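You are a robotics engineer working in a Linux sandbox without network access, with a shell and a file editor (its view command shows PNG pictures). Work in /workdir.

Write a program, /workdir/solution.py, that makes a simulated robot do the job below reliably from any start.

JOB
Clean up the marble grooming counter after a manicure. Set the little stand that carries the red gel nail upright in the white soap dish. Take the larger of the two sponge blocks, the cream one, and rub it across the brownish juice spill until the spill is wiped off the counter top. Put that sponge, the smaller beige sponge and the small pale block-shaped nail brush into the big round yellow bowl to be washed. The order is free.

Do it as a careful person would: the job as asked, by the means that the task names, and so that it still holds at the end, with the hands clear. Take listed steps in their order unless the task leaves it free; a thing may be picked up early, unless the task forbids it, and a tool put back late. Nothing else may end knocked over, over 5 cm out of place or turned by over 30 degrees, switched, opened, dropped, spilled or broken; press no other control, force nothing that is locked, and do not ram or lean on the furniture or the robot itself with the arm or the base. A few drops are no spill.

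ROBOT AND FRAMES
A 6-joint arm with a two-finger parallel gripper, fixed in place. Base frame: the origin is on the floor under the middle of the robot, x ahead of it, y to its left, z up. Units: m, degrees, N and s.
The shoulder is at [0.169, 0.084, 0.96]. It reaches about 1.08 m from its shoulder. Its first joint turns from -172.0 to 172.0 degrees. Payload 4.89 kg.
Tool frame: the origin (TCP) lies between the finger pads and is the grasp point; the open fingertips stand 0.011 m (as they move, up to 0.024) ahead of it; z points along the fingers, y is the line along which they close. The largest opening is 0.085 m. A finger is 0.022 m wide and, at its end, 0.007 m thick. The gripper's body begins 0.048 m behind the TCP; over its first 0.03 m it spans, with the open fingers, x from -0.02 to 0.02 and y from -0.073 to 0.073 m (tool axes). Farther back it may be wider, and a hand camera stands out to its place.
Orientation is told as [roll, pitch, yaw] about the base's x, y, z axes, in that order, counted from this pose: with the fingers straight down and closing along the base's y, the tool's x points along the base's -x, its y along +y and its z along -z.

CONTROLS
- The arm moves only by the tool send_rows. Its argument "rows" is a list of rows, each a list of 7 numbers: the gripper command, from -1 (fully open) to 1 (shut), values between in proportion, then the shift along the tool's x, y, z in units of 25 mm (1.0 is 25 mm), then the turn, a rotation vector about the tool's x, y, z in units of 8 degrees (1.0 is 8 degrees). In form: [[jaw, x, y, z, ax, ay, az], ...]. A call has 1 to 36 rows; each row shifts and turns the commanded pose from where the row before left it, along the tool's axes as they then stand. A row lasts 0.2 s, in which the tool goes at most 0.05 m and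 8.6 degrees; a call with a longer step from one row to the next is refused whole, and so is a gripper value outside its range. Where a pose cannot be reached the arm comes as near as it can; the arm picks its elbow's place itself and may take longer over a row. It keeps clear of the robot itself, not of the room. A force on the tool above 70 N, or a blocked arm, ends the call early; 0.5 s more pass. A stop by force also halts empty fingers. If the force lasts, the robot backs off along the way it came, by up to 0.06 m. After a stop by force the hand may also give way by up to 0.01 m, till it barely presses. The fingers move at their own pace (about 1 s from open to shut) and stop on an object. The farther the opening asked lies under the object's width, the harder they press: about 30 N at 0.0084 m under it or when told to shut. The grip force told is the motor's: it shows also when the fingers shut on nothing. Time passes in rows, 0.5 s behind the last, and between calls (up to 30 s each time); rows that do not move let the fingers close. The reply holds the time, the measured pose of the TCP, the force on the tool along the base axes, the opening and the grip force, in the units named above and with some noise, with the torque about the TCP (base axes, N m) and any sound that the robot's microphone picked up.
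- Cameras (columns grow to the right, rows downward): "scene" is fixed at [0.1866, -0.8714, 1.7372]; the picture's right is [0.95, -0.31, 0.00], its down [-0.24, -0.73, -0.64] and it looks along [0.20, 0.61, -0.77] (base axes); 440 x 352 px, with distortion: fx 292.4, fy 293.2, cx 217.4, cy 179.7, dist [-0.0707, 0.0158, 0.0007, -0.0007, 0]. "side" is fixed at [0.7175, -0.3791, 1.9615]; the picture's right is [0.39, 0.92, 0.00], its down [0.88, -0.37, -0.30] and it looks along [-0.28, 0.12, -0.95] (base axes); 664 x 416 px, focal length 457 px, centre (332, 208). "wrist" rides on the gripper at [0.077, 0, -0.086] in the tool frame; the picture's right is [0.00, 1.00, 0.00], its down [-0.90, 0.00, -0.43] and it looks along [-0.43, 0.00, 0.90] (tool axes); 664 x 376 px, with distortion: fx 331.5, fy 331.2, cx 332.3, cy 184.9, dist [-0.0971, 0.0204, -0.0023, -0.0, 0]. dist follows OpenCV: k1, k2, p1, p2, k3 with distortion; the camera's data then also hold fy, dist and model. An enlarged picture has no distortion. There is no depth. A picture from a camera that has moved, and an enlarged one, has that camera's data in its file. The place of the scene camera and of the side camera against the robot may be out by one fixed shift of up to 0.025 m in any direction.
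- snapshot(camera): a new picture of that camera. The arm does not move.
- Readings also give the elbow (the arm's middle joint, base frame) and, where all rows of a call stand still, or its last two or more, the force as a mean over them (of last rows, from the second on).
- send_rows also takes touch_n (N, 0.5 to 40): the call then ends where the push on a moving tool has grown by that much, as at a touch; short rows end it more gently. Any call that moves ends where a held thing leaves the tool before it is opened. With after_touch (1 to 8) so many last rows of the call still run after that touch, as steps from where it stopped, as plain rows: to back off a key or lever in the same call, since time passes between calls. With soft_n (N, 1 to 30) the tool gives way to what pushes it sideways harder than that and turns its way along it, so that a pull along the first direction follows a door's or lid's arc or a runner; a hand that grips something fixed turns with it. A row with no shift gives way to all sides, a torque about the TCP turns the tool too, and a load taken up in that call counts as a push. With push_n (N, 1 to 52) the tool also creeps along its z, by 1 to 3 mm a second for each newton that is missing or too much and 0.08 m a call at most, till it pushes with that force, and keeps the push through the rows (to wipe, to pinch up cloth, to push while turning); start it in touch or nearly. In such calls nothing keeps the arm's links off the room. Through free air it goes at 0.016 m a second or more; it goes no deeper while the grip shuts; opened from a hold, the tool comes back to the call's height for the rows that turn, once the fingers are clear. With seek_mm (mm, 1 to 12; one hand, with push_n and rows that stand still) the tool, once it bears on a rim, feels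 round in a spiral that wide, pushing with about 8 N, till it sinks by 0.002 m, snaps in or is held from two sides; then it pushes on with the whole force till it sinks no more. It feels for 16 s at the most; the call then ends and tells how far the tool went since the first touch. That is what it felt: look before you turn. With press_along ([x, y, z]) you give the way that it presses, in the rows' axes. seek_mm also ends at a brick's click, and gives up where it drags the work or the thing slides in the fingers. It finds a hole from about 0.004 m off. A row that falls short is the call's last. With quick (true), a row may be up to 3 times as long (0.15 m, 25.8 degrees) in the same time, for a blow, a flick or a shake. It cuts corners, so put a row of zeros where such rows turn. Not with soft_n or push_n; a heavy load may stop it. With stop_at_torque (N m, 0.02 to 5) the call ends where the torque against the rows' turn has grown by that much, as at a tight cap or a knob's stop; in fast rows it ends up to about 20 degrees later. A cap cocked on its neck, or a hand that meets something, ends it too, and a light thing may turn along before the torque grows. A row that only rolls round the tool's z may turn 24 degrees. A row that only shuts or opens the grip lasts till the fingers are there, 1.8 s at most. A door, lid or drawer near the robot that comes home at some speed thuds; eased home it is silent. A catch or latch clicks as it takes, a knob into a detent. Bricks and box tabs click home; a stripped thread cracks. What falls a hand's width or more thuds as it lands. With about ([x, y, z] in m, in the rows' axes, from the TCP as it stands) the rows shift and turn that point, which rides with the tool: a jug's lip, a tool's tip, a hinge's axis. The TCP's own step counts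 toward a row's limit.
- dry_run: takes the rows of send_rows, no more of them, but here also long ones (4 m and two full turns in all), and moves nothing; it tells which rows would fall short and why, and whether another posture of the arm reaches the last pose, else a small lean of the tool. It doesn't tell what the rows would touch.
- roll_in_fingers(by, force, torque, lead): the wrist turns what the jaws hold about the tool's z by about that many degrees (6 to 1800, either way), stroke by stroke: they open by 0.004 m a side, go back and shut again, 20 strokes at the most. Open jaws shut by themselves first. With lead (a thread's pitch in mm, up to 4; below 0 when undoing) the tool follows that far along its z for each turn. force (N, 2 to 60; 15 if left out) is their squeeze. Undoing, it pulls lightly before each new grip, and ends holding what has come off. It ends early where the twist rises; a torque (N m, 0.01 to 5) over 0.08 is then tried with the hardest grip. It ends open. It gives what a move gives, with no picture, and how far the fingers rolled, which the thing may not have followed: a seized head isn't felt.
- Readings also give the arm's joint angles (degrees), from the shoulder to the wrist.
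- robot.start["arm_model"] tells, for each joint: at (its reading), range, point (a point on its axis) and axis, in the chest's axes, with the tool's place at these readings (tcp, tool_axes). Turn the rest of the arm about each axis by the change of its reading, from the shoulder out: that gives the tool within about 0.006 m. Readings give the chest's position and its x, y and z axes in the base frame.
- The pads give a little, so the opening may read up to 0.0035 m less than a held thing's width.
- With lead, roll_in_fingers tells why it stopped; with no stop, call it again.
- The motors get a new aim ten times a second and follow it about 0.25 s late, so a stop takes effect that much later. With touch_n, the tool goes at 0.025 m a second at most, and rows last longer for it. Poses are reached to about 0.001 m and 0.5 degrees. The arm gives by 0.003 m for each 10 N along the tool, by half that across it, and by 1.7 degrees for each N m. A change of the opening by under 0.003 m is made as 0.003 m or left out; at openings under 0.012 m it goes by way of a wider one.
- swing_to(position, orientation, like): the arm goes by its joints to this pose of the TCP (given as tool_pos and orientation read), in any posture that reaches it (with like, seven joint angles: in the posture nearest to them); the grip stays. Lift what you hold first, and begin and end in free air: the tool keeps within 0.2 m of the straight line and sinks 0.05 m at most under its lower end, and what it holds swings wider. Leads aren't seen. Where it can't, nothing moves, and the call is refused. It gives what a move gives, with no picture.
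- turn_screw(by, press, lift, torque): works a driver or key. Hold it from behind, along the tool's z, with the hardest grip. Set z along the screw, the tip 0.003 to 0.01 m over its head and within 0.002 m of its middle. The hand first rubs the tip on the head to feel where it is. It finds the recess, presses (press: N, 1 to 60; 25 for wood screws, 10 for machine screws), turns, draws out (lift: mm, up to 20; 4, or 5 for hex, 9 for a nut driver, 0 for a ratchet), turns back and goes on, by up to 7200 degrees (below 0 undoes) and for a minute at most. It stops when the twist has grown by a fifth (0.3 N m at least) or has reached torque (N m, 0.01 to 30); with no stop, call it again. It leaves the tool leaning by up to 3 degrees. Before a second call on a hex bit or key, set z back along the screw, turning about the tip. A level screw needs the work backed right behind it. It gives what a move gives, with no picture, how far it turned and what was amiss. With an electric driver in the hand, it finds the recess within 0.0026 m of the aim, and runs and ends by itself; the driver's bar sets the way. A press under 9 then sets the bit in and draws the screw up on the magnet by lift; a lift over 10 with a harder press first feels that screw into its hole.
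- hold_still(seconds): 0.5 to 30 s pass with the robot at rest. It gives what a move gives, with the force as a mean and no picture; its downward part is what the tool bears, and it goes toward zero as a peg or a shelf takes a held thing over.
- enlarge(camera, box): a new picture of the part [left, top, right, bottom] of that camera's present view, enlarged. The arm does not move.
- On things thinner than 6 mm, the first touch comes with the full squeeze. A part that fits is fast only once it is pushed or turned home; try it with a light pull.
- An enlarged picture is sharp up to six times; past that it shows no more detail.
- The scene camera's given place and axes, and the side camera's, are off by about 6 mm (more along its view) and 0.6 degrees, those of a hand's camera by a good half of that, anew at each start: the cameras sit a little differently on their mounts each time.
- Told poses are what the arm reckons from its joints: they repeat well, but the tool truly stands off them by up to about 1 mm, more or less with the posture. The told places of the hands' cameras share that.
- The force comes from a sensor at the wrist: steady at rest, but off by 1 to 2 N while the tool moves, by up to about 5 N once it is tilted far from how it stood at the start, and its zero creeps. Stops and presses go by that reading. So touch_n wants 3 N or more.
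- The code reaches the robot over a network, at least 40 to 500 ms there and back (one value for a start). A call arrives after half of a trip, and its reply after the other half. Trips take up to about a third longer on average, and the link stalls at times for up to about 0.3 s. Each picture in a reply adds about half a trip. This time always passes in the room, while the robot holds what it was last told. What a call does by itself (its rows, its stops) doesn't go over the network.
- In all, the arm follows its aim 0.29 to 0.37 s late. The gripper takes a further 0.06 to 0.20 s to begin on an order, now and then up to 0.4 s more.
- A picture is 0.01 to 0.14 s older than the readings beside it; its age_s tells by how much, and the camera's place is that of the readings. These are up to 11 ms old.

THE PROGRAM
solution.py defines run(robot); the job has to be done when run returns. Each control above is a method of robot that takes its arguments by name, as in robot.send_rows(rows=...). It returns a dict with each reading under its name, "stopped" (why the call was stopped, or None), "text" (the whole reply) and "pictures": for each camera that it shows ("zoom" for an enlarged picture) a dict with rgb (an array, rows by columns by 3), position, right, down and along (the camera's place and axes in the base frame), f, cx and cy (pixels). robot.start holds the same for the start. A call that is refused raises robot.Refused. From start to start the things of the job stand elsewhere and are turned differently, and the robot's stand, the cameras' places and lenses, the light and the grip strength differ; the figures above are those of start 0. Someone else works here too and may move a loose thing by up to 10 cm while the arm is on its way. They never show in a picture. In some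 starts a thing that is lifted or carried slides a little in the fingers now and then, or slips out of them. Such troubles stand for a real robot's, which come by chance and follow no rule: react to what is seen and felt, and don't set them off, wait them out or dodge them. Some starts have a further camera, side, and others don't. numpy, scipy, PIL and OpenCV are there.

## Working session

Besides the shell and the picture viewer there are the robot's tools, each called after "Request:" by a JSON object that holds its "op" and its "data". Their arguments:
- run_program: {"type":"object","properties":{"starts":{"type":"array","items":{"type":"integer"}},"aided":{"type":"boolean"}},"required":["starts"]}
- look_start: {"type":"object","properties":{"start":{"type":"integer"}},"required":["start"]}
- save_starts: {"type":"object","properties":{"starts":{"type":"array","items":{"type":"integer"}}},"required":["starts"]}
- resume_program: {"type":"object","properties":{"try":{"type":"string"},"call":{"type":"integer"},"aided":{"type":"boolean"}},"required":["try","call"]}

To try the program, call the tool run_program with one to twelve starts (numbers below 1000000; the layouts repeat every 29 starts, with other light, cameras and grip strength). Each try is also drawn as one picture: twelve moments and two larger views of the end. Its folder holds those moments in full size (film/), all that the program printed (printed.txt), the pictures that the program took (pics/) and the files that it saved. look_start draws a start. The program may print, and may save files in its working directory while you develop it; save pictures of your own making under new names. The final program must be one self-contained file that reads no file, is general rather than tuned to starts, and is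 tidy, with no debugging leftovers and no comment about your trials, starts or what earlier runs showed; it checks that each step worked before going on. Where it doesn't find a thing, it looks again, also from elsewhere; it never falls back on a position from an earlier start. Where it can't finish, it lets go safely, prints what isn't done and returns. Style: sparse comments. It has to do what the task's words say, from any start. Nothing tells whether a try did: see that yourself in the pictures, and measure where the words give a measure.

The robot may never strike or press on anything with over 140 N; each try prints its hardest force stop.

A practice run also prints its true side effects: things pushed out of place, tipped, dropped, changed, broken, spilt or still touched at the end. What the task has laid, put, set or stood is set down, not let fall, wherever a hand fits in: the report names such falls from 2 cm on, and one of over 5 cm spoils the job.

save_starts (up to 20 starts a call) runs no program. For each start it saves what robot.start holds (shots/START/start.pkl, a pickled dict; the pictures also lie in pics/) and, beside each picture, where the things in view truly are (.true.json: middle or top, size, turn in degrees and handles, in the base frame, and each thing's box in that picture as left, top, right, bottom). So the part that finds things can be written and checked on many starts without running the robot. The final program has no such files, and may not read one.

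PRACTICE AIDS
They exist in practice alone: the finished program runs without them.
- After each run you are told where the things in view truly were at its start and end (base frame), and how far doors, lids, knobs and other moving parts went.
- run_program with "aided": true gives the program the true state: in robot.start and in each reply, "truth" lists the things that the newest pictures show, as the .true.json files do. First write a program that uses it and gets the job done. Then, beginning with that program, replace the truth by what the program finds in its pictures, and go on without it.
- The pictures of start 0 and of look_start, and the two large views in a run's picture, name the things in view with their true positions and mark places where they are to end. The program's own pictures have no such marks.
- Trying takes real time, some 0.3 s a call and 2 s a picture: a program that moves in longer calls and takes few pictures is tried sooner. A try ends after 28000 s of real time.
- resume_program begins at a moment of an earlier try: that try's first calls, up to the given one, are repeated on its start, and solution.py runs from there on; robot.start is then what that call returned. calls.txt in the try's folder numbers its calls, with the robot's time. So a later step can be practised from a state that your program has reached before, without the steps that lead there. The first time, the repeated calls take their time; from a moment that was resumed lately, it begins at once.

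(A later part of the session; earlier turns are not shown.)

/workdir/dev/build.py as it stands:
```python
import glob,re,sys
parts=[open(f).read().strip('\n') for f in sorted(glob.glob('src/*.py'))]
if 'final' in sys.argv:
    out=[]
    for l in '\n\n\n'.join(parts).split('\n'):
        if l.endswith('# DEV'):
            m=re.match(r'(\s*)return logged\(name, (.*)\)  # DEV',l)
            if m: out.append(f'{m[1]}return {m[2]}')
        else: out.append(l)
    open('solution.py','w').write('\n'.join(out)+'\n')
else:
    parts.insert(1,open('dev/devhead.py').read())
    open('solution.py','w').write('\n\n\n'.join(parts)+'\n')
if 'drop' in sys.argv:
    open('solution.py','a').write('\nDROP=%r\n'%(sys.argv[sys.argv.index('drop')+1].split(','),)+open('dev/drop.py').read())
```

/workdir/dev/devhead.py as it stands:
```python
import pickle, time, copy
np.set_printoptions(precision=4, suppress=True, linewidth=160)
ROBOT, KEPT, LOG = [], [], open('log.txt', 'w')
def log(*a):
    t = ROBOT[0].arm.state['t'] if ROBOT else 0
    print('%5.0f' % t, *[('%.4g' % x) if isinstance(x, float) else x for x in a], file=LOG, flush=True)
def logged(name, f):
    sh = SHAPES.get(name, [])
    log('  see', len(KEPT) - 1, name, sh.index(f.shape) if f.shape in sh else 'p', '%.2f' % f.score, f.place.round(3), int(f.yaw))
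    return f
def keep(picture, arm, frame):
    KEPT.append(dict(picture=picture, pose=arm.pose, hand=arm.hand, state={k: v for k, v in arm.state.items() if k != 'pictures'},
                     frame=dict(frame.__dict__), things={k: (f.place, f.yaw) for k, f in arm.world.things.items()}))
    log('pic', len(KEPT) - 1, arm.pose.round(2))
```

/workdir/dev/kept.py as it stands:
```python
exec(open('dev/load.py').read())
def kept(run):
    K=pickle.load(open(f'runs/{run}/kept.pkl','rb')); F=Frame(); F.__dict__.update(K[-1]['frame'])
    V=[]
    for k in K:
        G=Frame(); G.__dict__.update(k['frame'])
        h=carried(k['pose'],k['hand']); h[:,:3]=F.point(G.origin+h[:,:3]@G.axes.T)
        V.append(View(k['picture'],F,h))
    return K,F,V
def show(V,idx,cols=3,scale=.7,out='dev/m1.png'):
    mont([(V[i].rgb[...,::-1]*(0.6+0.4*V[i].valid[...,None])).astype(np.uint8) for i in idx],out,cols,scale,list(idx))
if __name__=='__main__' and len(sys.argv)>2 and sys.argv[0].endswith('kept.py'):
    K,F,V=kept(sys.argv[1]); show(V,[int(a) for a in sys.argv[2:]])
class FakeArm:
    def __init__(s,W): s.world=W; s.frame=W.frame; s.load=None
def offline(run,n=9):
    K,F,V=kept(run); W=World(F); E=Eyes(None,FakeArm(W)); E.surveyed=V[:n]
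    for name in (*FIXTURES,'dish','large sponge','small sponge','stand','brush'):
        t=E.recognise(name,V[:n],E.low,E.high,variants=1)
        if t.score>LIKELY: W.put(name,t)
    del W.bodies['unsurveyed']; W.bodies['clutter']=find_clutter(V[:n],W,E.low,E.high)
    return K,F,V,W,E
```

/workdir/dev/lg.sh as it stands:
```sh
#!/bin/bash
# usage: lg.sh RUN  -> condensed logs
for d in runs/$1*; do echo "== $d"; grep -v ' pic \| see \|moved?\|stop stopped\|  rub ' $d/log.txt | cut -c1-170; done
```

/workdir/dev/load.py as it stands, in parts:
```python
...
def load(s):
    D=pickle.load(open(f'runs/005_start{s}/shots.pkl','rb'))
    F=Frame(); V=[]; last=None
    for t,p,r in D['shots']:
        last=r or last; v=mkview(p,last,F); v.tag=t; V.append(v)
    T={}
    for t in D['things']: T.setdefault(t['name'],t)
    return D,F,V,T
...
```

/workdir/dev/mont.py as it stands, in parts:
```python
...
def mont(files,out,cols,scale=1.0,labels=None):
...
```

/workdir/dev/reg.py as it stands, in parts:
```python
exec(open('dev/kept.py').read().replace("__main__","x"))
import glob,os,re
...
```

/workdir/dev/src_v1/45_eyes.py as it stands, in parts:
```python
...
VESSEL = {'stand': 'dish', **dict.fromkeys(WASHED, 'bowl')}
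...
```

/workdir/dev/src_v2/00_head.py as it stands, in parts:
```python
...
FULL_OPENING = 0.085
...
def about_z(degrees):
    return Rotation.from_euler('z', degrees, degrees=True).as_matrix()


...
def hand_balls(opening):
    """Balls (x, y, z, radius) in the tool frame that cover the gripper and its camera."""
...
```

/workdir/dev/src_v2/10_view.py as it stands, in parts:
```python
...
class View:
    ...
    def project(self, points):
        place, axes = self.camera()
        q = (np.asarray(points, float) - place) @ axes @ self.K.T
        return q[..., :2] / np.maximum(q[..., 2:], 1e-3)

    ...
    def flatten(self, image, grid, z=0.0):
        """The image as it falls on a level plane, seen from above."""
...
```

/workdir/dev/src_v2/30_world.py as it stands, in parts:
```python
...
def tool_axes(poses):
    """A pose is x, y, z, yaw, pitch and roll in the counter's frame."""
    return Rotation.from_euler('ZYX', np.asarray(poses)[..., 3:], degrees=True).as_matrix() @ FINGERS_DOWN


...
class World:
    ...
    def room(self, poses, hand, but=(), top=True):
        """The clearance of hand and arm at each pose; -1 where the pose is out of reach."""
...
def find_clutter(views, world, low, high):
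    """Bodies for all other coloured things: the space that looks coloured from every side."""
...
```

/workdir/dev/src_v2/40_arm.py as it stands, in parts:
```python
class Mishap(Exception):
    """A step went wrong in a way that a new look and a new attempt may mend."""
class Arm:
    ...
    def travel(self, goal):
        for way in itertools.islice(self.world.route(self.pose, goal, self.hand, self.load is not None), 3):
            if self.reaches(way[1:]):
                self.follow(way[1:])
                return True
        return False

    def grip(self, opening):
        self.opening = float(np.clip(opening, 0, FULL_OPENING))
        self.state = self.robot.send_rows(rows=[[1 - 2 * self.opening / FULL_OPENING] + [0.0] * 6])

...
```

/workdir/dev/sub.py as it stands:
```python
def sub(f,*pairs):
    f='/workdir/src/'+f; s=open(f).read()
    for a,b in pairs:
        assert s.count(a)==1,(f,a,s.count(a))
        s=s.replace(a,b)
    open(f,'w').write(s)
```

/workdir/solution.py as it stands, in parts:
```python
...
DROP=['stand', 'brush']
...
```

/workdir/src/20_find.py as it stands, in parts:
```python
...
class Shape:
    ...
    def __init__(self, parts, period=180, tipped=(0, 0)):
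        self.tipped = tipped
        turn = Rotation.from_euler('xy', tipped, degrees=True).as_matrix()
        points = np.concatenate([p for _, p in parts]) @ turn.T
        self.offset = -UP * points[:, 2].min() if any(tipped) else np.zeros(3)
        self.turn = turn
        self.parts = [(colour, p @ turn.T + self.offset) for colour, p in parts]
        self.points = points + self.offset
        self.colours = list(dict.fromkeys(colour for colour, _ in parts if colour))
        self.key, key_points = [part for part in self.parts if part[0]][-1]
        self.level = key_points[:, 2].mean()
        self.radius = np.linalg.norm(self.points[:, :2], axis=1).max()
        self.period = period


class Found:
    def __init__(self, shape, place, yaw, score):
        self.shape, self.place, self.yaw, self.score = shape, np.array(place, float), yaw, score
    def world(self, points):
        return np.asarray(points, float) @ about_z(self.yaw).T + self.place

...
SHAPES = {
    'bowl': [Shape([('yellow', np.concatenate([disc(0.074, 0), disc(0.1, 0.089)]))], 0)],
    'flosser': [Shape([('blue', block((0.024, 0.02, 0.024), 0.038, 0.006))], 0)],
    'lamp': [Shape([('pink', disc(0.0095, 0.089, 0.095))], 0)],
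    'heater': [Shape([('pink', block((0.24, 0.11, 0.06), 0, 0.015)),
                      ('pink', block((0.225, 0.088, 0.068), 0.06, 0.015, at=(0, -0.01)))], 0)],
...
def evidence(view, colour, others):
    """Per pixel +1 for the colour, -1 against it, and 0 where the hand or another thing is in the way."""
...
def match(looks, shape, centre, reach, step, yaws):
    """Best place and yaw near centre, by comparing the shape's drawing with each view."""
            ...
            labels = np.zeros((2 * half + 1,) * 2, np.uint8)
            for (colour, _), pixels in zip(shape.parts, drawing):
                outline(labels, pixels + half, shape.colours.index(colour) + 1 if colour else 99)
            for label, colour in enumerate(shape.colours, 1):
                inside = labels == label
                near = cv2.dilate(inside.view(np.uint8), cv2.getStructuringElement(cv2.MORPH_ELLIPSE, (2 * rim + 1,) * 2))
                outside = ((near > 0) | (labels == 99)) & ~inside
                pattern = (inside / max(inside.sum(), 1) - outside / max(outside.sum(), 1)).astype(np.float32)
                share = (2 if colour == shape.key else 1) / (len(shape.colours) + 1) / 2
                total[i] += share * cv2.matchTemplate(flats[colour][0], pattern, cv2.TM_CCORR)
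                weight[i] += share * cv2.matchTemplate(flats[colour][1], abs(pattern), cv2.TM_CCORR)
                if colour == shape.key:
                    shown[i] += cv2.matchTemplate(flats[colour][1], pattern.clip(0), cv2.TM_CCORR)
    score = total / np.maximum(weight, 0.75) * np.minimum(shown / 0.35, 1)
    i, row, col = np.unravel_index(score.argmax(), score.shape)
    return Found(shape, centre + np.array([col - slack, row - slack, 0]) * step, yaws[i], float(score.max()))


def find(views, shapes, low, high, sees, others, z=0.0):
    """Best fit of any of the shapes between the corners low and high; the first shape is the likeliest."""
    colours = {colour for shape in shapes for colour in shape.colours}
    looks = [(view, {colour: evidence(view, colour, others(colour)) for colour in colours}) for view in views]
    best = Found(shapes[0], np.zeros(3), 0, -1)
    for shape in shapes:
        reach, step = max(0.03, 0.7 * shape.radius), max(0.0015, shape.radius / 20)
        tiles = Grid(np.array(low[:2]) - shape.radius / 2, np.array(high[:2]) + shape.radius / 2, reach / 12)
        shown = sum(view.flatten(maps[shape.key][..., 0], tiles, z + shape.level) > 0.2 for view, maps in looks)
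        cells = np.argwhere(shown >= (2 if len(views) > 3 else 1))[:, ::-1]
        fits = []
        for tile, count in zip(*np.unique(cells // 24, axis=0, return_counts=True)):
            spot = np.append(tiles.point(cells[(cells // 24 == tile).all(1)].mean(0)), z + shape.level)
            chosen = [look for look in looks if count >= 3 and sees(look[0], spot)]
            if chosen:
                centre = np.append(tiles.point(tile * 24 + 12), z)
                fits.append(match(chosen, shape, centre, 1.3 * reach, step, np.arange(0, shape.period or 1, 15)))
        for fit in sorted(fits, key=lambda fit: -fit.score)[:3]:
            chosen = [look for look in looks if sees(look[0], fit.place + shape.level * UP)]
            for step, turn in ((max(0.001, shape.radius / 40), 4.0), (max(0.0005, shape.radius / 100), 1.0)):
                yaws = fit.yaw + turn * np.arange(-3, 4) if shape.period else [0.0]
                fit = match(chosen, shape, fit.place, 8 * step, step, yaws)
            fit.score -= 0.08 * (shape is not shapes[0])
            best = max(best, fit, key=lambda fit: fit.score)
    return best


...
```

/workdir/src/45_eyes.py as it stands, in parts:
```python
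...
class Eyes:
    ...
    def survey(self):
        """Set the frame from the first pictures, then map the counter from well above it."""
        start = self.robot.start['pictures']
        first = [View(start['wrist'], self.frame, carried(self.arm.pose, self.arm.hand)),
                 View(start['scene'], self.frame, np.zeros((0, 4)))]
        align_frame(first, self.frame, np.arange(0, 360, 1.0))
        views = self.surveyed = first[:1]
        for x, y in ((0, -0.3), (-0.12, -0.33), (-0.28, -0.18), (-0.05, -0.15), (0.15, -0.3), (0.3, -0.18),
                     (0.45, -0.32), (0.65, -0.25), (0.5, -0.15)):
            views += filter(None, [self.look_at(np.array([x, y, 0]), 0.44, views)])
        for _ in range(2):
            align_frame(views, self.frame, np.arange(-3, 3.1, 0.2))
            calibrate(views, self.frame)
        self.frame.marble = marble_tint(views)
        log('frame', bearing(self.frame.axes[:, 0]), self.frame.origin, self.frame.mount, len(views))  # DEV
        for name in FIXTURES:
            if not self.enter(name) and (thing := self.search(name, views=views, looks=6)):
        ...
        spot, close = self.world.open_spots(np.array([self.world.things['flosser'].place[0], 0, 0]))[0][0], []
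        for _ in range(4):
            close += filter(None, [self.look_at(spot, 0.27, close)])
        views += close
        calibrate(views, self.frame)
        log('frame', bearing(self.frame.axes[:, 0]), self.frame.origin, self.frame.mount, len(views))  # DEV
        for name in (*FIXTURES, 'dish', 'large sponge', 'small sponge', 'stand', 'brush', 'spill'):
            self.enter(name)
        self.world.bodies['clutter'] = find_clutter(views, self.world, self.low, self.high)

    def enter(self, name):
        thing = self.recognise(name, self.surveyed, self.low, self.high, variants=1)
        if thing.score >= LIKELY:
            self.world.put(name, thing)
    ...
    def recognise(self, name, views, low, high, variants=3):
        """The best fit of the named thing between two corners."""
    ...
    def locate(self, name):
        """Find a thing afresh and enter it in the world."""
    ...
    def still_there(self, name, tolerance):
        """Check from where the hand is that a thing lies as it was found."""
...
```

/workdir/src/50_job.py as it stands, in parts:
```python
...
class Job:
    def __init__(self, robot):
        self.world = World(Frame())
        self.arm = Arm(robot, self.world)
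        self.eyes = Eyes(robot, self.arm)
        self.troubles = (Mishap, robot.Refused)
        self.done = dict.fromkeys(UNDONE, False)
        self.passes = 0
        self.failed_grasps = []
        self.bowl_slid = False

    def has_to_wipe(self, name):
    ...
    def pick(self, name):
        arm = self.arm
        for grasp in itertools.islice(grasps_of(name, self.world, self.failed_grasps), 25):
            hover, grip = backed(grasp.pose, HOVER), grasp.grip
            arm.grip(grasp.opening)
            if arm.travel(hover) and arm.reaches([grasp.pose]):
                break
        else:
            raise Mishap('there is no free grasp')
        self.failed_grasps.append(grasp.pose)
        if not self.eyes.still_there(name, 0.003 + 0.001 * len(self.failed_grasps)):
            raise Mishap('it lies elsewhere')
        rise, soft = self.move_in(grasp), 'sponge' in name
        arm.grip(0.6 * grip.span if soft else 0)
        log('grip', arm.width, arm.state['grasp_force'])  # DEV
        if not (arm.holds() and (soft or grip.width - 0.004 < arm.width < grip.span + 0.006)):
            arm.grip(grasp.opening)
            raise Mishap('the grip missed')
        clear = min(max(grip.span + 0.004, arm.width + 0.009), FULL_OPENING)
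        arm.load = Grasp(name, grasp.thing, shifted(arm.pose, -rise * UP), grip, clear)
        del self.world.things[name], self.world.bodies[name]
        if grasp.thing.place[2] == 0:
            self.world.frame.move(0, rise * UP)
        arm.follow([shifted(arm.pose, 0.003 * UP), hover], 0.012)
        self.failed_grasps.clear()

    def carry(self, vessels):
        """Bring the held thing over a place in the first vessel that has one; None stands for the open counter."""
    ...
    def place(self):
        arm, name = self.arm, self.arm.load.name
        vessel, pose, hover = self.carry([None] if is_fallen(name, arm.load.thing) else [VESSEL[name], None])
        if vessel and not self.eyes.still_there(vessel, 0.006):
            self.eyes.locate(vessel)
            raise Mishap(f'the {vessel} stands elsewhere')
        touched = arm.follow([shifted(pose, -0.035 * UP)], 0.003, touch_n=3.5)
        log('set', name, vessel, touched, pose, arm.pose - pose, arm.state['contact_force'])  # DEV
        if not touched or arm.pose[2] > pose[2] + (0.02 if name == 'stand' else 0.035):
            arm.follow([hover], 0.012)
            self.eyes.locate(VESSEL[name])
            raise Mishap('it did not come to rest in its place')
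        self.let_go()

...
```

```bash
cd /workdir && cat > dev/drop.py <<'E'
_place=Job.place
DROPPED=set()
def place(self):
    arm=self.arm; name=arm.load.name
    if name in DROP and name not in DROPPED:
        DROPPED.add(name)
        rng=np.random.default_rng(int(abs(arm.robot.start['tool_pos'][0])*1e5)+len(DROPPED))
        x0=self.world.things['flosser'].place[0]
        hand=np.concatenate([arm.hand,hand_balls(.06),[[0,0,.03,.035]]])
        for k in range(6000):
            pose=np.array([x0+rng.uniform(-.15,.3),rng.uniform(-.2,-.07),rng.uniform(.055,.075),rng.uniform(-270,90),rng.choice([-87,87]),0])
            if self.world.room(pose[None],hand)[0]>.003 and arm.travel(pose): break
        load,arm.load=arm.load,None
        j=1-2*arm.opening/FULL_OPENING
        s=-np.sign(pose[4])*(tool_axes(pose)[:,1]@about_z(pose[3])[:,1])*-1
        arm.state=arm.robot.send_rows(rows=[[j,0,0,0,0,s*.75,0]]*2+[[j,0,0,0,0,0,0]]*2)
        log('tilted',arm.state['orientation'],arm.pose)
        arm.grip(.06); j=1-2*arm.opening/FULL_OPENING
        arm.state=arm.robot.send_rows(rows=[[j,0,0,0,0,-s*.75,0]]*3+[[j,0,0,0,0,0,0]]*2)
        arm.load=load
        log('DROPPED',name,arm.pose,k)
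        raise Mishap('dropped on purpose')
    _place(self)
Job.place=place
E
python dev/build.py drop stand && python -c "import solution"
```

```text
(no output)
```

Request:
{"op": "run_program", "data": {"starts": [11,12,13]}}

```text
start 11: the program ran to its end; ended at 485 s after 305 calls; force stops 0; side effects: nailtip red tipped; picture: runs/015_start11/film.png
truly, at the start (base frame, m): gel nail stand middle [0.578, -0.134, 0.856], turned -142.0 degrees; soap dish top [0.233, -0.559, 0.845], turned -45.0 degrees; face sponge middle [0.53, -0.742, 0.855]; spinbowl top [0.75, -0.113, 0.844], turned -45.0 degrees; makeup sponge middle [0.495, -0.354, 0.854]; nail brush middle [0.386, -0.365, 0.846], turned 100.0 degrees; flosser wand middle [0.541, -0.569, 1.056], turned -135.0 degrees
truly, at the end (base frame, m): gel nail stand middle [0.61, -0.209, 0.855], turned 154.0 degrees; soap dish top [0.233, -0.559, 0.845], turned -45.0 degrees; face sponge middle [0.777, -0.114, 0.859]; spinbowl top [0.75, -0.113, 0.844], turned -45.0 degrees; makeup sponge middle [0.718, -0.083, 0.858]; nail brush middle [0.729, -0.146, 0.85], turned 97.0 degrees; towel warmer dial middle [1.075, 0.028, 1.195], turned to 0.0 degrees (shut 0.0, open 180.0); rinsing cup middle [0.976, 0.156, 0.885], turned -45.0 degrees; heated roller middle [0.933, 0.057, 0.871], turned -45.0 degrees; heated roller middle [0.891, 0.099, 0.871], turned -45.0 degrees; wax warmer dial middle [1.089, 0.042, 0.892], turned to 0.0 degrees (shut 0.0, open 180.0); heated roller middle [0.898, -0.007, 0.871], turned -45.0 degrees; wax warmer lid middle [1.151, -0.02, 0.962], turned to -0.0 degrees (shut 0.0, open 105.0); wax warmer middle [1.153, -0.021, 0.897], turned -135.0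 degrees; towel warmer door middle [1.157, 0.113, 1.346], turned to 0.0 degrees (shut 0.0, open 105.0); facial steamer switch middle [1.22, 0.209, 0.885], turned to -0.0 degrees (shut 0.0, open 50.0)
truly, parts that move: flosser dial turns from 0 (shut) to 180 (open) degrees: 0 at the start, 0 to 0 on the way, 0 at the end; demister switch turns from 0 (shut) to 50 (open) degrees: -0 at the start, -0 to -0 on the way, -0 at the end; nail lamp button slides from 0 (shut) to 3 (open) mm: -0 at the start, -0 to -0 on the way, -0 at the end; hair dryer switch turns from 0 (shut) to 50 (open) degrees: -0 at the start, -0 to -0 on the way, -0 at the end; roller heater switch turns from 0 (shut) to 50 (open) degrees: -0 at the start, -0 to -0 on the way, -0 at the end; roller heater lid turns from 0 (shut) to 105 (open) degrees: -0 at the start, -0 to -0 on the way, -0 at the end; towel warmer dial turns from 0 (shut) to 180 (open) degrees: 0 at the start, 0 to 0 on the way, 0 at the end; towel warmer door turns from 0 (shut) to 105 (open) degrees: 0 at the start, 0 to 0 on the way, 0 at the end
Not done, or not seen to be: the stand with the red nail is not upright in the dish.

start 12: the program ran to its end; ended at 539 s after 291 calls; force stops 0; side effects: none; picture: runs/015_start12/film.png
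truly, at the start (base frame, m): gel nail stand middle [0.756, -0.041, 0.856], turned -37.0 degrees; soap dish top [0.375, -0.488, 0.845], turned -45.0 degrees; face sponge middle [0.672, -0.672, 0.855]; spinbowl top [0.891, -0.042, 0.844], turned -45.0 degrees; makeup sponge middle [0.637, -0.283, 0.854]; nail brush middle [0.702, -0.424, 0.846], turned -73.0 degrees; flosser wand middle [0.683, -0.498, 1.056], turned -135.0 degrees; gel nail stand middle [0.7, -0.176, 0.856], turned -123.0 degrees; flosser dial middle [0.701, -0.474, 0.89], turned to 0.0 degrees (shut 0.0, open 180.0)
truly, at the end (base frame, m): gel nail stand middle [0.373, -0.489, 0.86], turned 135.0 degrees; soap dish top [0.375, -0.488, 0.845], turned -45.0 degrees; face sponge middle [0.865, -0.05, 0.859]; spinbowl top [0.891, -0.042, 0.844], turned -45.0 degrees; makeup sponge middle [0.934, -0.052, 0.858]; nail brush middle [0.902, -0.005, 0.85], turned -74.0 degrees; soap dish middle [0.375, -0.488, 0.863], turned -45.0 degrees; hair dryer middle [0.396, -0.656, 0.882], turned 175.0 degrees; hair dryer switch middle [0.351, -0.69, 0.882], turned to -0.0 degrees (shut 0.0, open 50.0); flosser hose middle [0.66, -0.576, 0.918]; flosser wand middle [0.683, -0.498, 1.056], turned -135.0 degrees; flosser dial middle [0.701, -0.474, 0.89], turned to 0.0 degrees (shut 0.0, open 180.0); hairbrush middle [0.185, -0.651, 0.86], turned -130.0 degrees; water flosser middle [0.75, -0.523, 0.929], turned -135.0 degrees; creams drawer middle [0.377, -0.64, 0.65], slid to 0.0 (shut 0.0, open 0.343); hair dryer cord middle [0.386, -0.878, 0.855]
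truly, parts that move: flosser dial turns from 0 (shut) to 180 (open) degrees: 0 at the start, 0 to 0 on the way, 0 at the end; demister switch turns from 0 (shut) to 50 (open) degrees: -0 at the start, -0 to -0 on the way, -0 at the end; hair dryer switch turns from 0 (shut) to 50 (open) degrees: -0 at the start, -0 to -0 on the way, -0 at the end; nail lamp button slides from 0 (shut) to 3 (open) mm: -0 at the start, -0 to -0 on the way, -0 at the end; roller heater switch turns from 0 (shut) to 50 (open) degrees: -0 at the start, -0 to -0 on the way, -0 at the end; roller heater lid turns from 0 (shut) to 105 (open) degrees: -0 at the start, -0 to -0 on the way, -0 at the end; creams drawer slides from 0 (shut) to 343 (open) mm: 0 at the start, 0 to 0 on the way, 0 at the end; curlers drawer slides from 0 (shut) to 343 (open) mm: 0 at the start, 0 to 0 on the way, 0 at the end
All done.

start 13: the program ran to its end; ended at 429 s after 211 calls; force stops 0; side effects: none; picture: runs/015_start13/film.png
truly, at the start (base frame, m): gel nail stand middle [0.528, -0.222, 0.856], turned -115.0 degrees; soap dish top [0.304, -0.488, 0.845], turned -45.0 degrees; face sponge middle [0.601, -0.672, 0.855]; spinbowl top [0.82, -0.042, 0.844], turned -45.0 degrees; makeup sponge middle [0.566, -0.283, 0.854]; nail brush middle [0.536, -0.342, 0.846], turned 41.0 degrees
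truly, at the end (base frame, m): gel nail stand middle [0.303, -0.489, 0.86], turned 3.0 degrees; soap dish top [0.304, -0.488, 0.845], turned -45.0 degrees; face sponge middle [0.839, -0.063, 0.859]; spinbowl top [0.82, -0.042, 0.844], turned -45.0 degrees; makeup sponge middle [0.774, -0.04, 0.858]; nail brush middle [0.821, -0.006, 0.85], turned 55.0 degrees; soap dish middle [0.304, -0.488, 0.863], turned -45.0 degrees; hair dryer switch middle [0.284, -0.697, 0.882], turned to -0.0 degrees (shut 0.0, open 50.0); hair dryer middle [0.328, -0.663, 0.882], turned 175.0 degrees; hairbrush middle [0.114, -0.651, 0.86], turned -130.0 degrees; flosser hose middle [0.589, -0.576, 0.918]; flosser wand middle [0.612, -0.498, 1.056], turned -135.0 degrees; flosser dial middle [0.63, -0.474, 0.89], turned to 0.0 degrees (shut 0.0, open 180.0); hair dryer cord middle [0.319, -0.882, 0.855]; water flosser middle [0.679, -0.523, 0.929], turned -135.0 degrees; demister switch middle [0.661, -0.703, 1.125], turned to -0.0 degrees (shut 0.0, open 50.0)
truly, parts that move: flosser dial turns from 0 (shut) to 180 (open) degrees: 0 at the start, 0 to 0 on the way, 0 at the end; demister switch turns from 0 (shut) to 50 (open) degrees: -0 at the start, -0 to -0 on the way, -0 at the end; hair dryer switch turns from 0 (shut) to 50 (open) degrees: -0 at the start, -0 to -0 on the way, -0 at the end; third brown hair serum pump slides from 0 (shut) to 13 (open) mm: -0 at the start, -0 to -0 on the way, -0 at the end; nail lamp button slides from 0 (shut) to 3 (open) mm: -0 at the start, -0 to -0 on the way, -0 at the end; roller heater switch turns from 0 (shut) to 50 (open) degrees: -0 at the start, -0 to -0 on the way, -0 at the end; towel warmer dial turns from 0 (shut) to 180 (open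) degrees: 0 at the start, 0 to 0 on the way, 0 at the end; roller heater lid turns from 0 (shut) to 105 (open) degrees: -0 at the start, -0 to -0 on the way, -0 at the end
All done.
```

```bash
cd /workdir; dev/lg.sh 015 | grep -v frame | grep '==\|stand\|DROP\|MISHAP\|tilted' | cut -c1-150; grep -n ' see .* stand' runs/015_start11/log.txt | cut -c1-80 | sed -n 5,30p
```

```text
== runs/015_start11
   98 MISHAP brush the grip missed [   0.0148   -0.0506    0.0248 -125.        0.1      -0.2   ] 0.0463 0.2
  198 grasp stand [  0.3136  -0.0235   0.0361 -96.      -5.       0.    ] w 0.0132 0.0352 room 0.01418 0.06
  220 tilted [177.7, 82.7, 61.0] [  0.2819  -0.0999   0.0721  16.      82.7    177.7   ]
  223 DROPPED stand [   0.2817   -0.1001    0.0723 -159.4      79.3       2.4   ] 0
  223 MISHAP stand dropped on purpose [   0.2817   -0.1001    0.0723 -159.4      79.3       2.4   ] 0.0603 0
== runs/015_start12
  163 MISHAP small sponge the bowl stands elsewhere [   0.5609   -0.1188    0.3064 -199.9       0.2       0.    ] 0.0257 4.4
  176 MISHAP small sponge the bowl stands elsewhere [   0.5609   -0.1186    0.3064 -199.8      -0.3       0.2   ] 0.0257 3.7
  190 MISHAP small sponge the bowl stands elsewhere [   0.5612   -0.1178    0.3069 -200.2       0.       -0.3   ] 0.0257 3.4
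  204 MISHAP small sponge the bowl stands elsewhere [   0.5608   -0.1184    0.3056 -199.9       0.2       0.1   ] 0.0257 3.7
  332 grasp stand [   0.5001   -0.037     0.0366 -170.       40.        0.    ] w 0.0132 0.0352 room 0.0154 0.48
  332 grasp stand [   0.5001   -0.037     0.0366 -170.       40.        0.    ] w 0.0132 0.0352 room 0.0154 0.48
  358 tilted [0.4, 86.1, 47.6] [ 0.0701 -0.1414  0.0667  2.6    86.1     0.4   ]
  362 DROPPED stand [ 0.0697 -0.1408  0.067   2.     68.3    -0.4   ] 17
  362 MISHAP stand dropped on purpose [ 0.0697 -0.1408  0.067   2.     68.3    -0.4   ] 0.0601 0.1
  370 grasp stand [   0.0385   -0.1453    0.0352 -181.        0.        0.    ] w 0.0132 0.0352 room 0.03 0
  398 set stand dish True [  -0.0808   -0.0814    0.0397 -180.        0.        0.    ] [-0.0004 -0.0005 -0.0009  0.1     0.      0.4   ] [-0.2, -0.5,
== runs/015_start13
  211 grasp stand [   0.216    -0.053     0.0352 -249.        0.        0.    ] w 0.0132 0.0352 room 0.03 0
  240 tilted [175.2, 83.8, 96.7] [  0.0467  -0.1005   0.0835  51.9     83.8    175.2   ]
  244 DROPPED stand [   0.0468   -0.1001    0.0837 -122.       78.1       1.2   ] 14
  244 MISHAP stand dropped on purpose [   0.0468   -0.1001    0.0837 -122.       78.1       1.2   ] 0.0601 0
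  252 grasp stand [   0.0724   -0.062     0.0352 -125.        0.        0.    ] w 0.0132 0.0352 room 0.03 0
  280 set stand dish True [  -0.131    -0.0835    0.0403 -132.        0.2       0.    ] [-0.0004 -0.0008 -0.0013  0.3    -0.2     0.1   ] [0.5, -0.8, 
86:  198   see 29 stand 0 0.82 [ 0.313 -0.024  0.   ] 84
89:  204   see 30 stand 0 0.86 [ 0.314 -0.025  0.   ] 85
97:  228   see 31 stand 2 0.30 [ 0.238 -0.096  0.   ] 340
99:  231   see 32 stand 1 0.49 [ 0.232 -0.091  0.   ] 188
100:  231   see 32 stand 1 0.31 [ 0.294 -0.093  0.   ] 206
102:  234   see 33 stand 2 0.21 [ 0.236 -0.1    0.   ] 359
104:  237   see 34 stand 0 0.16 [ 0.283 -0.088  0.   ] 71
106:  239   see 35 stand 2 0.31 [ 0.24  -0.114  0.   ] 20
108:  242   see 36 stand 2 0.14 [ 0.225 -0.098  0.   ] 112
110:  245   see 37 stand 2 0.22 [ 0.24  -0.093  0.   ] 339
112:  248   see 38 stand 0 -1.00 [0. 0. 0.] 0
114:  252   see 39 stand 1 -0.08 [ 0.203 -0.099  0.   ] 135
116:  254   see 40 stand 0 -1.00 [0. 0. 0.] 0
118:  259   see 41 stand 0 -1.00 [0. 0. 0.] 0
120:  261   see 42 stand 2 0.24 [ 0.239 -0.113  0.   ] 26
122:  264   see 43 stand 0 -1.00 [0. 0. 0.] 0
124:  267   see 44 stand 0 -1.00 [0. 0. 0.] 0
126:  270   see 45 stand 0 -1.00 [0. 0. 0.] 0
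128:  275   see 46 stand 1 0.15 [-0.263 -0.227  0.   ] 82
130:  282   see 47 stand 0 -1.00 [0. 0. 0.] 0
132:  290   see 48 stand 0 -1.00 [0. 0. 0.] 0
175:  405   see 61 stand 1 0.31 [ 0.295 -0.094  0.   ] 204
177:  407   see 62 stand 0 0.18 [ 0.234 -0.103  0.   ] 110
178:  407   see 62 stand 2 0.30 [ 0.297 -0.091  0.   ] 210
180:  410   see 63 stand 2 0.17 [ 0.221 -0.102  0.   ] 93
182:  412   see 64 stand 0 0.15 [ 0.289 -0.09   0.   ] 60
```

```bash
cd /workdir && awk '$1>=140 && $1<=335' runs/015_start12/log.txt | cut -c1-130 | grep -v ' pic ' | head -60; cat > dev/t1.py <<'E'
exec(open('dev/kept.py').read().replace("__main__","x"))
K,F,V,W,E=offline('015_start11',13)
ims=[]
for idx in ([31],[32],[33],[34],[61],[62]):
    f=E.recognise('stand',[V[i] for i in idx],np.array([0.26,-0.2]),np.array([0.36,0.0])); print(idx,SHAPES['stand'].index(f.shape),round(f.score,2),f.place.round(3),f.yaw)
    i=idx[-1]; im=cv2.resize(V[i].rgb[...,::-1],None,fx=3,fy=3,interpolation=cv2.INTER_CUBIC)
    for p in V[i].project(f.points)*3+1: cv2.circle(im,(int(p[0]),int(p[1])),1,(255,0,0),-1)
    c=(V[i].project(np.array([.27,-.095,.015]))*3).astype(int); ims.append(cv2.getRectSubPix(im,(400,300),(float(c[0]),float(c[1]))))
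mont(ims,'dev/m1.png',3,1)
E
python dev/t1.py
```

```text
  140   see 21 small sponge 0 0.95 [ 0.25  -0.122  0.   ] 20
  140 moved? small sponge [-0.0004  0.0001  0.    ] 0
  146 down False [-0.0003 -0.0003 -0.0003  0.3    -0.1     0.3   ] rise 0
  148 grip 0.0257 4.2
  155   see 22 bowl 0 0.57 [ 0.6   -0.138  0.   ] 0
  155 moved? bowl [ 0.    -0.006  0.   ] 0
  158   see 23 bowl 0 0.84 [ 0.599 -0.132  0.   ] 0
  163   see 24 bowl 0 0.96 [ 0.598 -0.132  0.   ] 0
  163 MISHAP small sponge the bowl stands elsewhere [   0.5609   -0.1188    0.3064 -199.9       0.2       0.    ] 0.0257 4.4
  169   see 25 bowl 0 0.58 [ 0.6   -0.138  0.   ] 0
  169 moved? bowl [ 0.0015 -0.006   0.    ] 0
  172   see 26 bowl 0 0.84 [ 0.599 -0.133  0.   ] 0
  176   see 27 bowl 0 0.96 [ 0.598 -0.132  0.   ] 0
  176 MISHAP small sponge the bowl stands elsewhere [   0.5609   -0.1186    0.3064 -199.8      -0.3       0.2   ] 0.0257 3.7
  182   see 28 bowl 0 0.57 [ 0.6  -0.14  0.  ] 0
  182 moved? bowl [ 0.0015 -0.008   0.    ] 0
  186   see 29 bowl 0 0.84 [ 0.599 -0.132  0.   ] 0
  190   see 30 bowl 0 0.96 [ 0.598 -0.132  0.   ] 0
  190 MISHAP small sponge the bowl stands elsewhere [   0.5612   -0.1178    0.3069 -200.2       0.       -0.3   ] 0.0257 3.4
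  196   see 31 bowl 0 0.57 [ 0.6   -0.139  0.   ] 0
  196 moved? bowl [ 0.0015 -0.0075  0.    ] 0
  199   see 32 bowl 0 0.84 [ 0.599 -0.133  0.   ] 0
  204   see 33 bowl 0 0.96 [ 0.598 -0.132  0.   ] 0
  204 MISHAP small sponge the bowl stands elsewhere [   0.5608   -0.1184    0.3056 -199.9       0.2       0.1   ] 0.0257 3.7
  209   see 34 bowl 0 0.58 [ 0.6   -0.138  0.   ] 0
  209 moved? bowl [ 0.0015 -0.0055  0.    ] 0
  220 stop stopped in row 5: the force on the tool changed by as much as was asked; the commanded pose now lies on the row's line,
  220 set small sponge bowl True [   0.613    -0.1627    0.039  -120.        0.1      14.0301] [ 0.0005  0.0001 -0.0037 -0.3     0
  225   see 35 small sponge p 0.87 [ 0.618 -0.155  0.017] 61
  230   see 36 small sponge p 0.76 [ 0.62  -0.163  0.004] 58
  246   see 37 stand 0 -1.00 [0. 0. 0.] 0
  249   see 38 stand 0 -1.00 [0. 0. 0.] 0
  254   see 39 stand 0 -1.00 [0. 0. 0.] 0
  263   see 40 stand 0 0.42 [-0.254 -0.198  0.   ] 142
  273   see 41 stand 0 0.24 [ 0.506 -0.036  0.   ] 5
  279   see 42 stand 0 -1.00 [0. 0. 0.] 0
  282   see 43 stand 0 -1.00 [0. 0. 0.] 0
  288   see 44 stand 0 -1.00 [0. 0. 0.] 0
  298   see 45 stand 0 -1.00 [0. 0. 0.] 0
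  309   see 46 stand 0 -1.00 [0. 0. 0.] 0
  316   see 47 stand 1 0.20 [-0.275 -0.226  0.   ] 40
  324   see 48 stand 0 0.77 [ 0.506 -0.036  0.   ] 12
  327   see 49 stand 0 0.81 [ 0.506 -0.036  0.   ] 10
  332   see 50 stand 0 0.82 [ 0.505 -0.036  0.   ] 10
  332 grasp stand [   0.5001   -0.037     0.0366 -170.       40.        0.    ] w 0.0132 0.0352 room 0.0154 0.48
  332 grasp stand [   0.5001   -0.037     0.0366 -170.       40.        0.    ] w 0.0132 0.0352 room 0.0154 0.48
[31] 2 0.41 [ 0.298 -0.095  0.   ] 199.0
[32] 1 0.3 [ 0.294 -0.093  0.   ] 203.0
[33] 2 0.36 [ 0.298 -0.096  0.   ] 200.0
[34] 2 0.37 [ 0.298 -0.096  0.   ] 200.0
[61] 2 0.31 [ 0.237 -0.101  0.   ] 0.0
[62] 2 0.4 [ 0.3   -0.096  0.   ] 192.0
```

View /workdir/dev/m1.png

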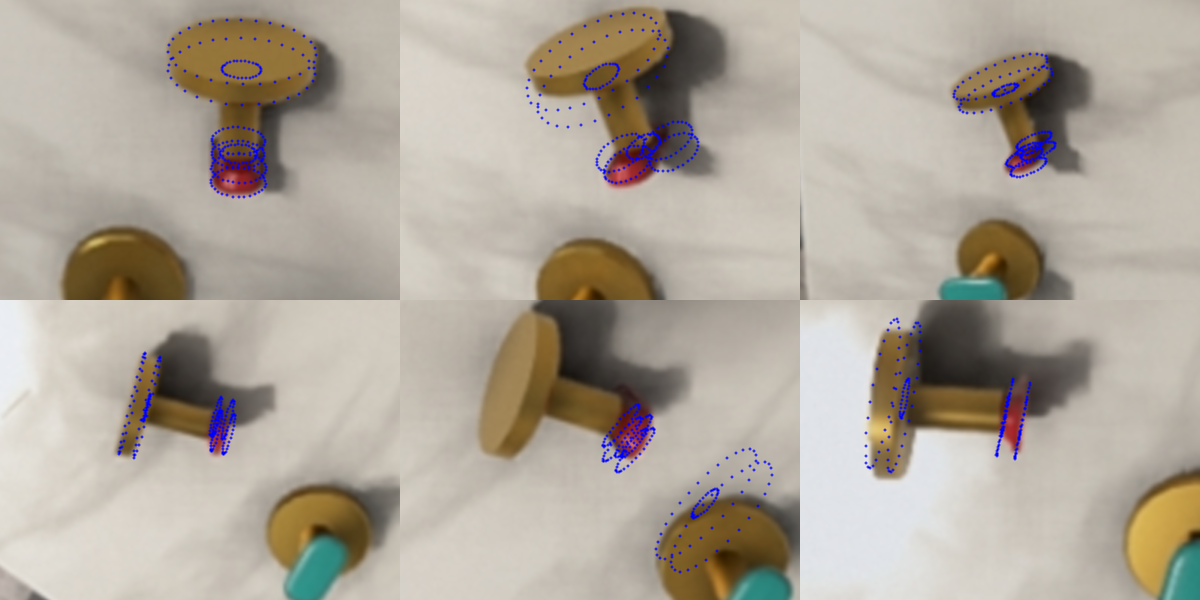

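```bash
cd /workdir && grep ' see 12 \| see 8 ' runs/015_start12/log.txt | cut -c1-70; cat > dev/t1.py <<'E'
exec(open('dev/kept.py').read().replace("__main__","x"))
K,F,V,W,E=offline('015_start12',13)
ims=[];lab=[]
for i in (22,5,6,7,8,37,38,39,41,43,47,48):
    im=V[i].rgb[...,::-1].copy()
    if i==22:
        for p in V[i].project(W.things['bowl'].points): cv2.circle(im,(int(p[0]),int(p[1])),2,(255,0,0),-1)
    else:
        p=V[i].project(np.array([.506,-.036,.03])); cv2.circle(im,(int(p[0]),int(p[1])),25,(255,0,0),1)
    ims.append(im); lab.append(i)
mont(ims,'dev/m1.png',3,.7,lab)
E
python dev/t1.py
```

```text
   27   see 8 bowl 0 0.95 [ 0.6   -0.132  0.   ] 0
   27   see 8 flosser 0 0.72 [ 0.16  -0.303  0.   ] 0
   27   see 8 lamp 0 0.84 [ 0.37  -0.311  0.   ] 0
   27   see 8 heater 0 0.90 [ 0.699 -0.351  0.   ] 0
   27   see 8 teal stand 0 0.75 [ 0.37  -0.091  0.   ] 104
   47   see 12 bowl 0 0.95 [ 0.6   -0.132  0.   ] 0
   47   see 12 flosser 0 0.72 [ 0.16  -0.303  0.   ] 0
   47   see 12 lamp 0 0.84 [ 0.37  -0.311  0.   ] 0
   47   see 12 heater 0 0.90 [ 0.699 -0.35   0.   ] 0
   47   see 12 teal stand 0 0.75 [ 0.371 -0.091  0.   ] 99
   47   see 12 dish p 0.83 [-0.081 -0.081  0.   ] 90
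   47   see 12 large sponge 0 0.87 [ 0.   -0.42  0.  ] -5
   47   see 12 small sponge 0 0.87 [ 0.25  -0.121  0.   ] 20
   47   see 12 stand 0 0.23 [-0.223 -0.233  0.   ] 137
   47   see 12 brush 0 0.80 [ 0.196 -0.268  0.   ] 63
   47   see 12 spill p 1.00 [ 0.081 -0.12   0.   ] 0
```

View /workdir/dev/m1.png

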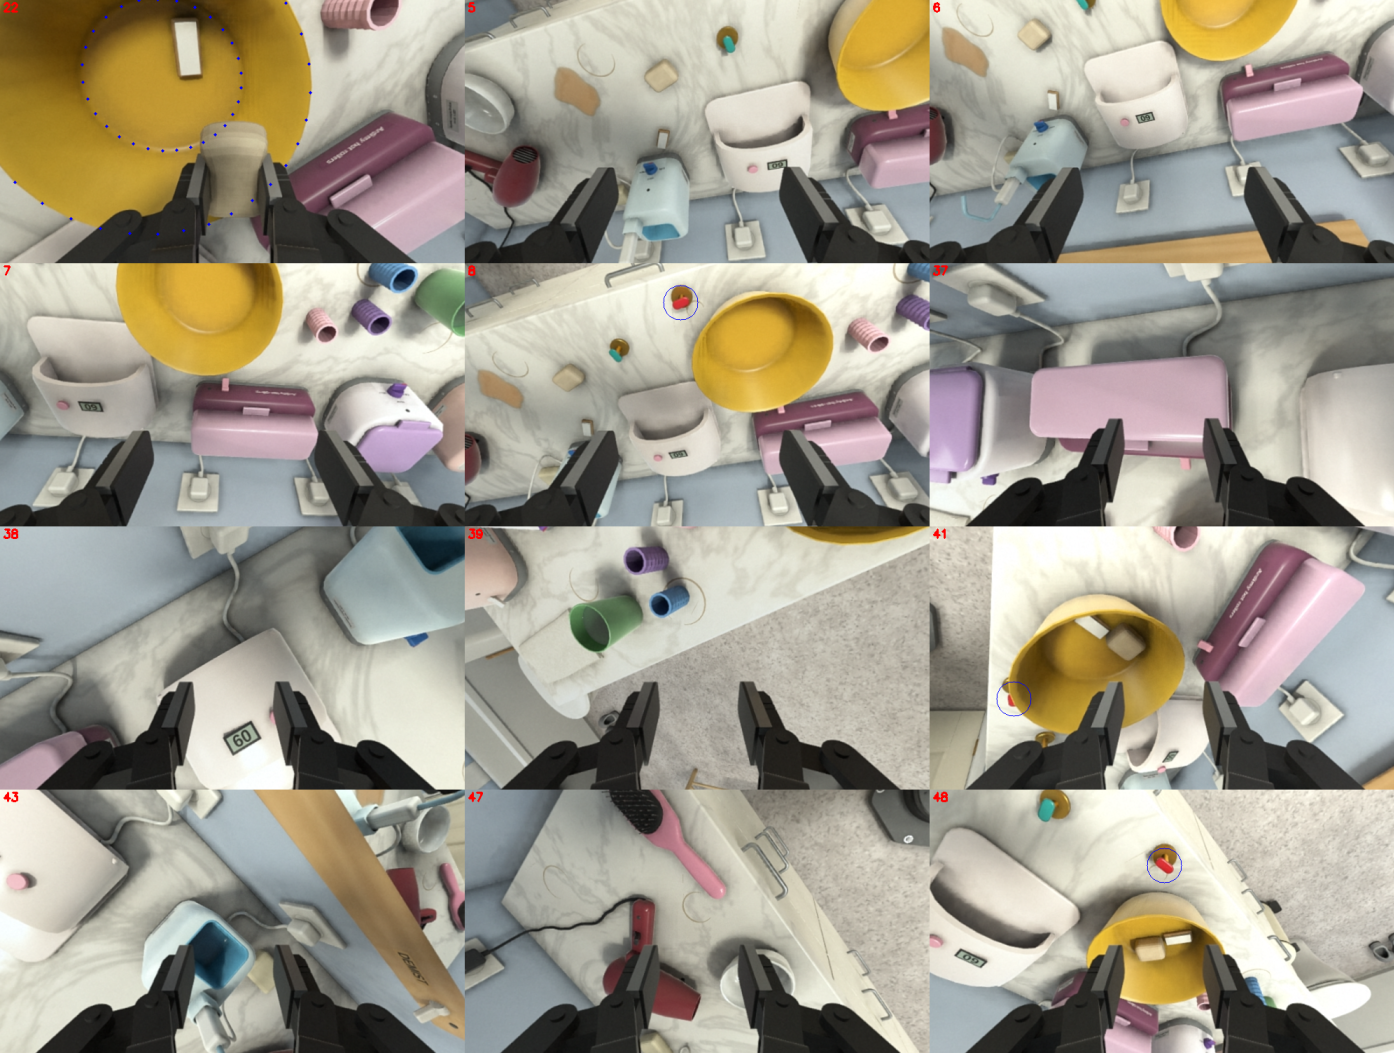

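```bash
cd /workdir && python - <<'E'
exec(open('dev/sub.py').read())
sub('20_find.py',
("""        self.period = period

""","""        self.period = period
        weights = {colour: 1 if colour != self.key else 0.6 if any(tipped) else 2 for colour in self.colours}
        self.shares = {colour: weight / sum(weights.values()) for colour, weight in weights.items()}

"""),
("""                share = (2 if colour == shape.key else 1) / (len(shape.colours) + 1) / 2
""","""                share = shape.shares[colour] / 2
"""),
("total / np.maximum(weight, 0.75) *","total / np.maximum(weight, 0.75 if len(looks) == 1 else 1.05) *"),
("""        shown = sum(view.flatten(maps[shape.key][..., 0], tiles, z + shape.level) > 0.2 for view, maps in looks)
        cells = np.argwhere(shown >= (2 if len(views) > 3 else 1))[:, ::-1]
""","""        shown, seen = sum(np.moveaxis(view.flatten(maps[shape.key], tiles, z + shape.level), -1, 0) > 0.2
                          for view, maps in looks)
        cells = np.argwhere(shown > (seen > 3))[:, ::-1]
"""))
sub('45_eyes.py',
("""(0.45, -0.32), (0.65, -0.25), (0.5, -0.15)):""","""(0.45, -0.32), (0.65, -0.25), (0.6, -0.08), (0.4, -0.08)):"""),
("""        self.world.bodies['clutter'] = find_clutter(views, self.world, self.low, self.high)
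""","""        self.world.bodies['clutter'] = find_clutter(views, self.world, self.low, self.high)
        for name in VESSEL:
            if name not in self.world.things and self.locate(name):
                self.world.bodies['clutter'] = find_clutter(views, self.world, self.low, self.high)
"""))
sub('50_job.py',
("""        self.failed_grasps = []
""","""        self.failed_grasps = []
        self.doubts = 0
"""),
("""        if vessel and not self.eyes.still_there(vessel, 0.006):
""","""        if vessel and not self.eyes.still_there(vessel, 0.006 + 0.006 * self.doubts):
            self.doubts += 1
"""),
("""        self.failed_grasps.clear()
        for _ in range(10):
""","""        self.failed_grasps, self.doubts = [], 0
        for _ in range(10):
"""))
E
cat > dev/t1.py <<'E'
exec(open('dev/kept.py').read().replace("__main__","x"))
import time
for run,L in (('015_start11',([31],[32],[31,32],[33],[34],[33,34],[61],[62],[61,62])),('014_start11',([31],[32],[31,32],[35],[36],[35,36],[50],[51],[50,51]))):
    K,F,V,W,E=offline(run,13)
    for idx in L:
        f=E.recognise('stand',[V[i] for i in idx],np.array([0.14,-0.2]),np.array([0.38,0.0])); print(idx,SHAPES['stand'].index(f.shape),round(f.score,2),f.place.round(3),f.yaw)
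t=time.time();K,F,V,W,E=offline('015_start12',13); print(time.time()-t)
for n,f in W.things.items(): print(n,round(f.score,2),f.place.round(3))
E
python dev/t1.py
```

```text
[31] 2 0.58 [ 0.298 -0.095  0.   ] 199.0
[32] 2 0.58 [ 0.298 -0.094  0.   ] 200.0
[31, 32] 2 0.58 [ 0.298 -0.095  0.   ] 198.0
[33] 2 0.55 [ 0.298 -0.096  0.   ] 199.0
[34] 2 0.54 [ 0.298 -0.096  0.   ] 200.0
[33, 34] 2 0.54 [ 0.298 -0.096  0.   ] 200.0
[61] 2 0.58 [ 0.298 -0.095  0.   ] 198.0
[62] 1 0.52 [ 0.3   -0.095  0.   ] 194.0
[61, 62] 2 0.54 [ 0.299 -0.095  0.   ] 198.0
[31] 0 0.35 [ 0.241 -0.083  0.   ] 90.0
[32] 2 0.32 [ 0.251 -0.077  0.   ] 333.0
[31, 32] 0 0.0 [ 0.206 -0.105  0.   ] 90.0
[35] 1 0.31 [ 0.249 -0.078  0.   ] 338.0
[36] 1 0.31 [ 0.218 -0.1    0.   ] 87.0
[35, 36] 1 0.36 [ 0.22  -0.102  0.   ] 96.0
[50] 2 0.33 [ 0.25  -0.078  0.   ] 334.0
[51] 1 0.3 [ 0.221 -0.099  0.   ] 105.0
[50, 51] 1 0.36 [ 0.222 -0.102  0.   ] 104.0
28.991365671157837
bowl 0.95 [ 0.6   -0.133  0.   ]
flosser 0.71 [ 0.16  -0.304  0.   ]
lamp 0.85 [ 0.37  -0.312  0.   ]
heater 0.91 [ 0.699 -0.353  0.   ]
teal stand 0.77 [ 0.371 -0.091  0.   ]
dish 0.83 [-0.082 -0.08   0.   ]
large sponge 0.87 [ 0.001 -0.421  0.   ]
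small sponge 0.87 [ 0.251 -0.121  0.   ]
stand 0.75 [ 0.505 -0.036  0.   ]
brush 0.76 [ 0.197 -0.268  0.   ]
```

```bash
cd /workdir && cat > dev/t1.py <<'E'
exec(open('dev/kept.py').read().replace("__main__","x"))
ims=[]
for run,pl,yaw in (('014_start11',(0.264,-0.077,0),210),('015_start11',(0.298,-0.095,0),199)):
    K,F,V,W,E=offline(run,13)
    for n,f in W.things.items(): print(n,round(f.score,2),f.place.round(3))
    for i in (31,32):
        oth=[W.things[n].points for n in ('brush','small sponge','large sponge','teal stand','bowl')]
        maps={c:evidence(V[i],c,oth) for c in ('red','yellow')}
        f=match([(V[i],maps)],SHAPES['stand'][2],np.array(pl),.003,.0005,[yaw]); print(f.score,f.place)
        c=V[i].project(f.middle)
        for im in (V[i].rgb[...,::-1].copy(),*[np.dstack([(127+127*maps[k][...,0].clip(-1,1)).astype(np.uint8)]*3) for k in maps]):
            ims.append(cv2.resize(cv2.getRectSubPix(im,(110,110),(float(c[0]),float(c[1]))),None,fx=2,fy=2))
mont(ims,'dev/m1.png',6,1)
E
python dev/t1.py
```

```text
bowl 0.95 [ 0.45  -0.132  0.   ]
flosser 0.74 [ 0.011 -0.302  0.   ]
lamp 0.86 [ 0.22 -0.31  0.  ]
heater 0.89 [ 0.55  -0.355  0.   ]
teal stand 0.69 [ 0.22 -0.09  0.  ]
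dish 0.83 [-0.231 -0.08   0.   ]
large sponge 0.88 [-0.15 -0.42  0.  ]
small sponge 0.88 [ 0.1  -0.12  0.  ]
stand 0.61 [ 0.314 -0.024  0.   ]
brush 0.82 [ 0.015 -0.051  0.   ]
0.7635520100593567 [ 0.264  -0.0765  0.    ]
0.8190110921859741 [ 0.2635 -0.077   0.    ]
bowl 0.95 [ 0.45  -0.132  0.   ]
flosser 0.72 [ 0.01  -0.302  0.   ]
lamp 0.86 [ 0.22  -0.311  0.   ]
heater 0.89 [ 0.55  -0.355  0.   ]
teal stand 0.71 [ 0.22 -0.09  0.  ]
dish 0.8 [-0.232 -0.08   0.   ]
large sponge 0.87 [-0.15 -0.42  0.  ]
small sponge 0.88 [ 0.1  -0.12  0.  ]
stand 0.71 [ 0.314 -0.024  0.   ]
brush 0.83 [ 0.015 -0.051  0.   ]
0.6568819880485535 [ 0.2985 -0.095   0.    ]
0.6613098978996277 [ 0.298  -0.0945  0.    ]
```

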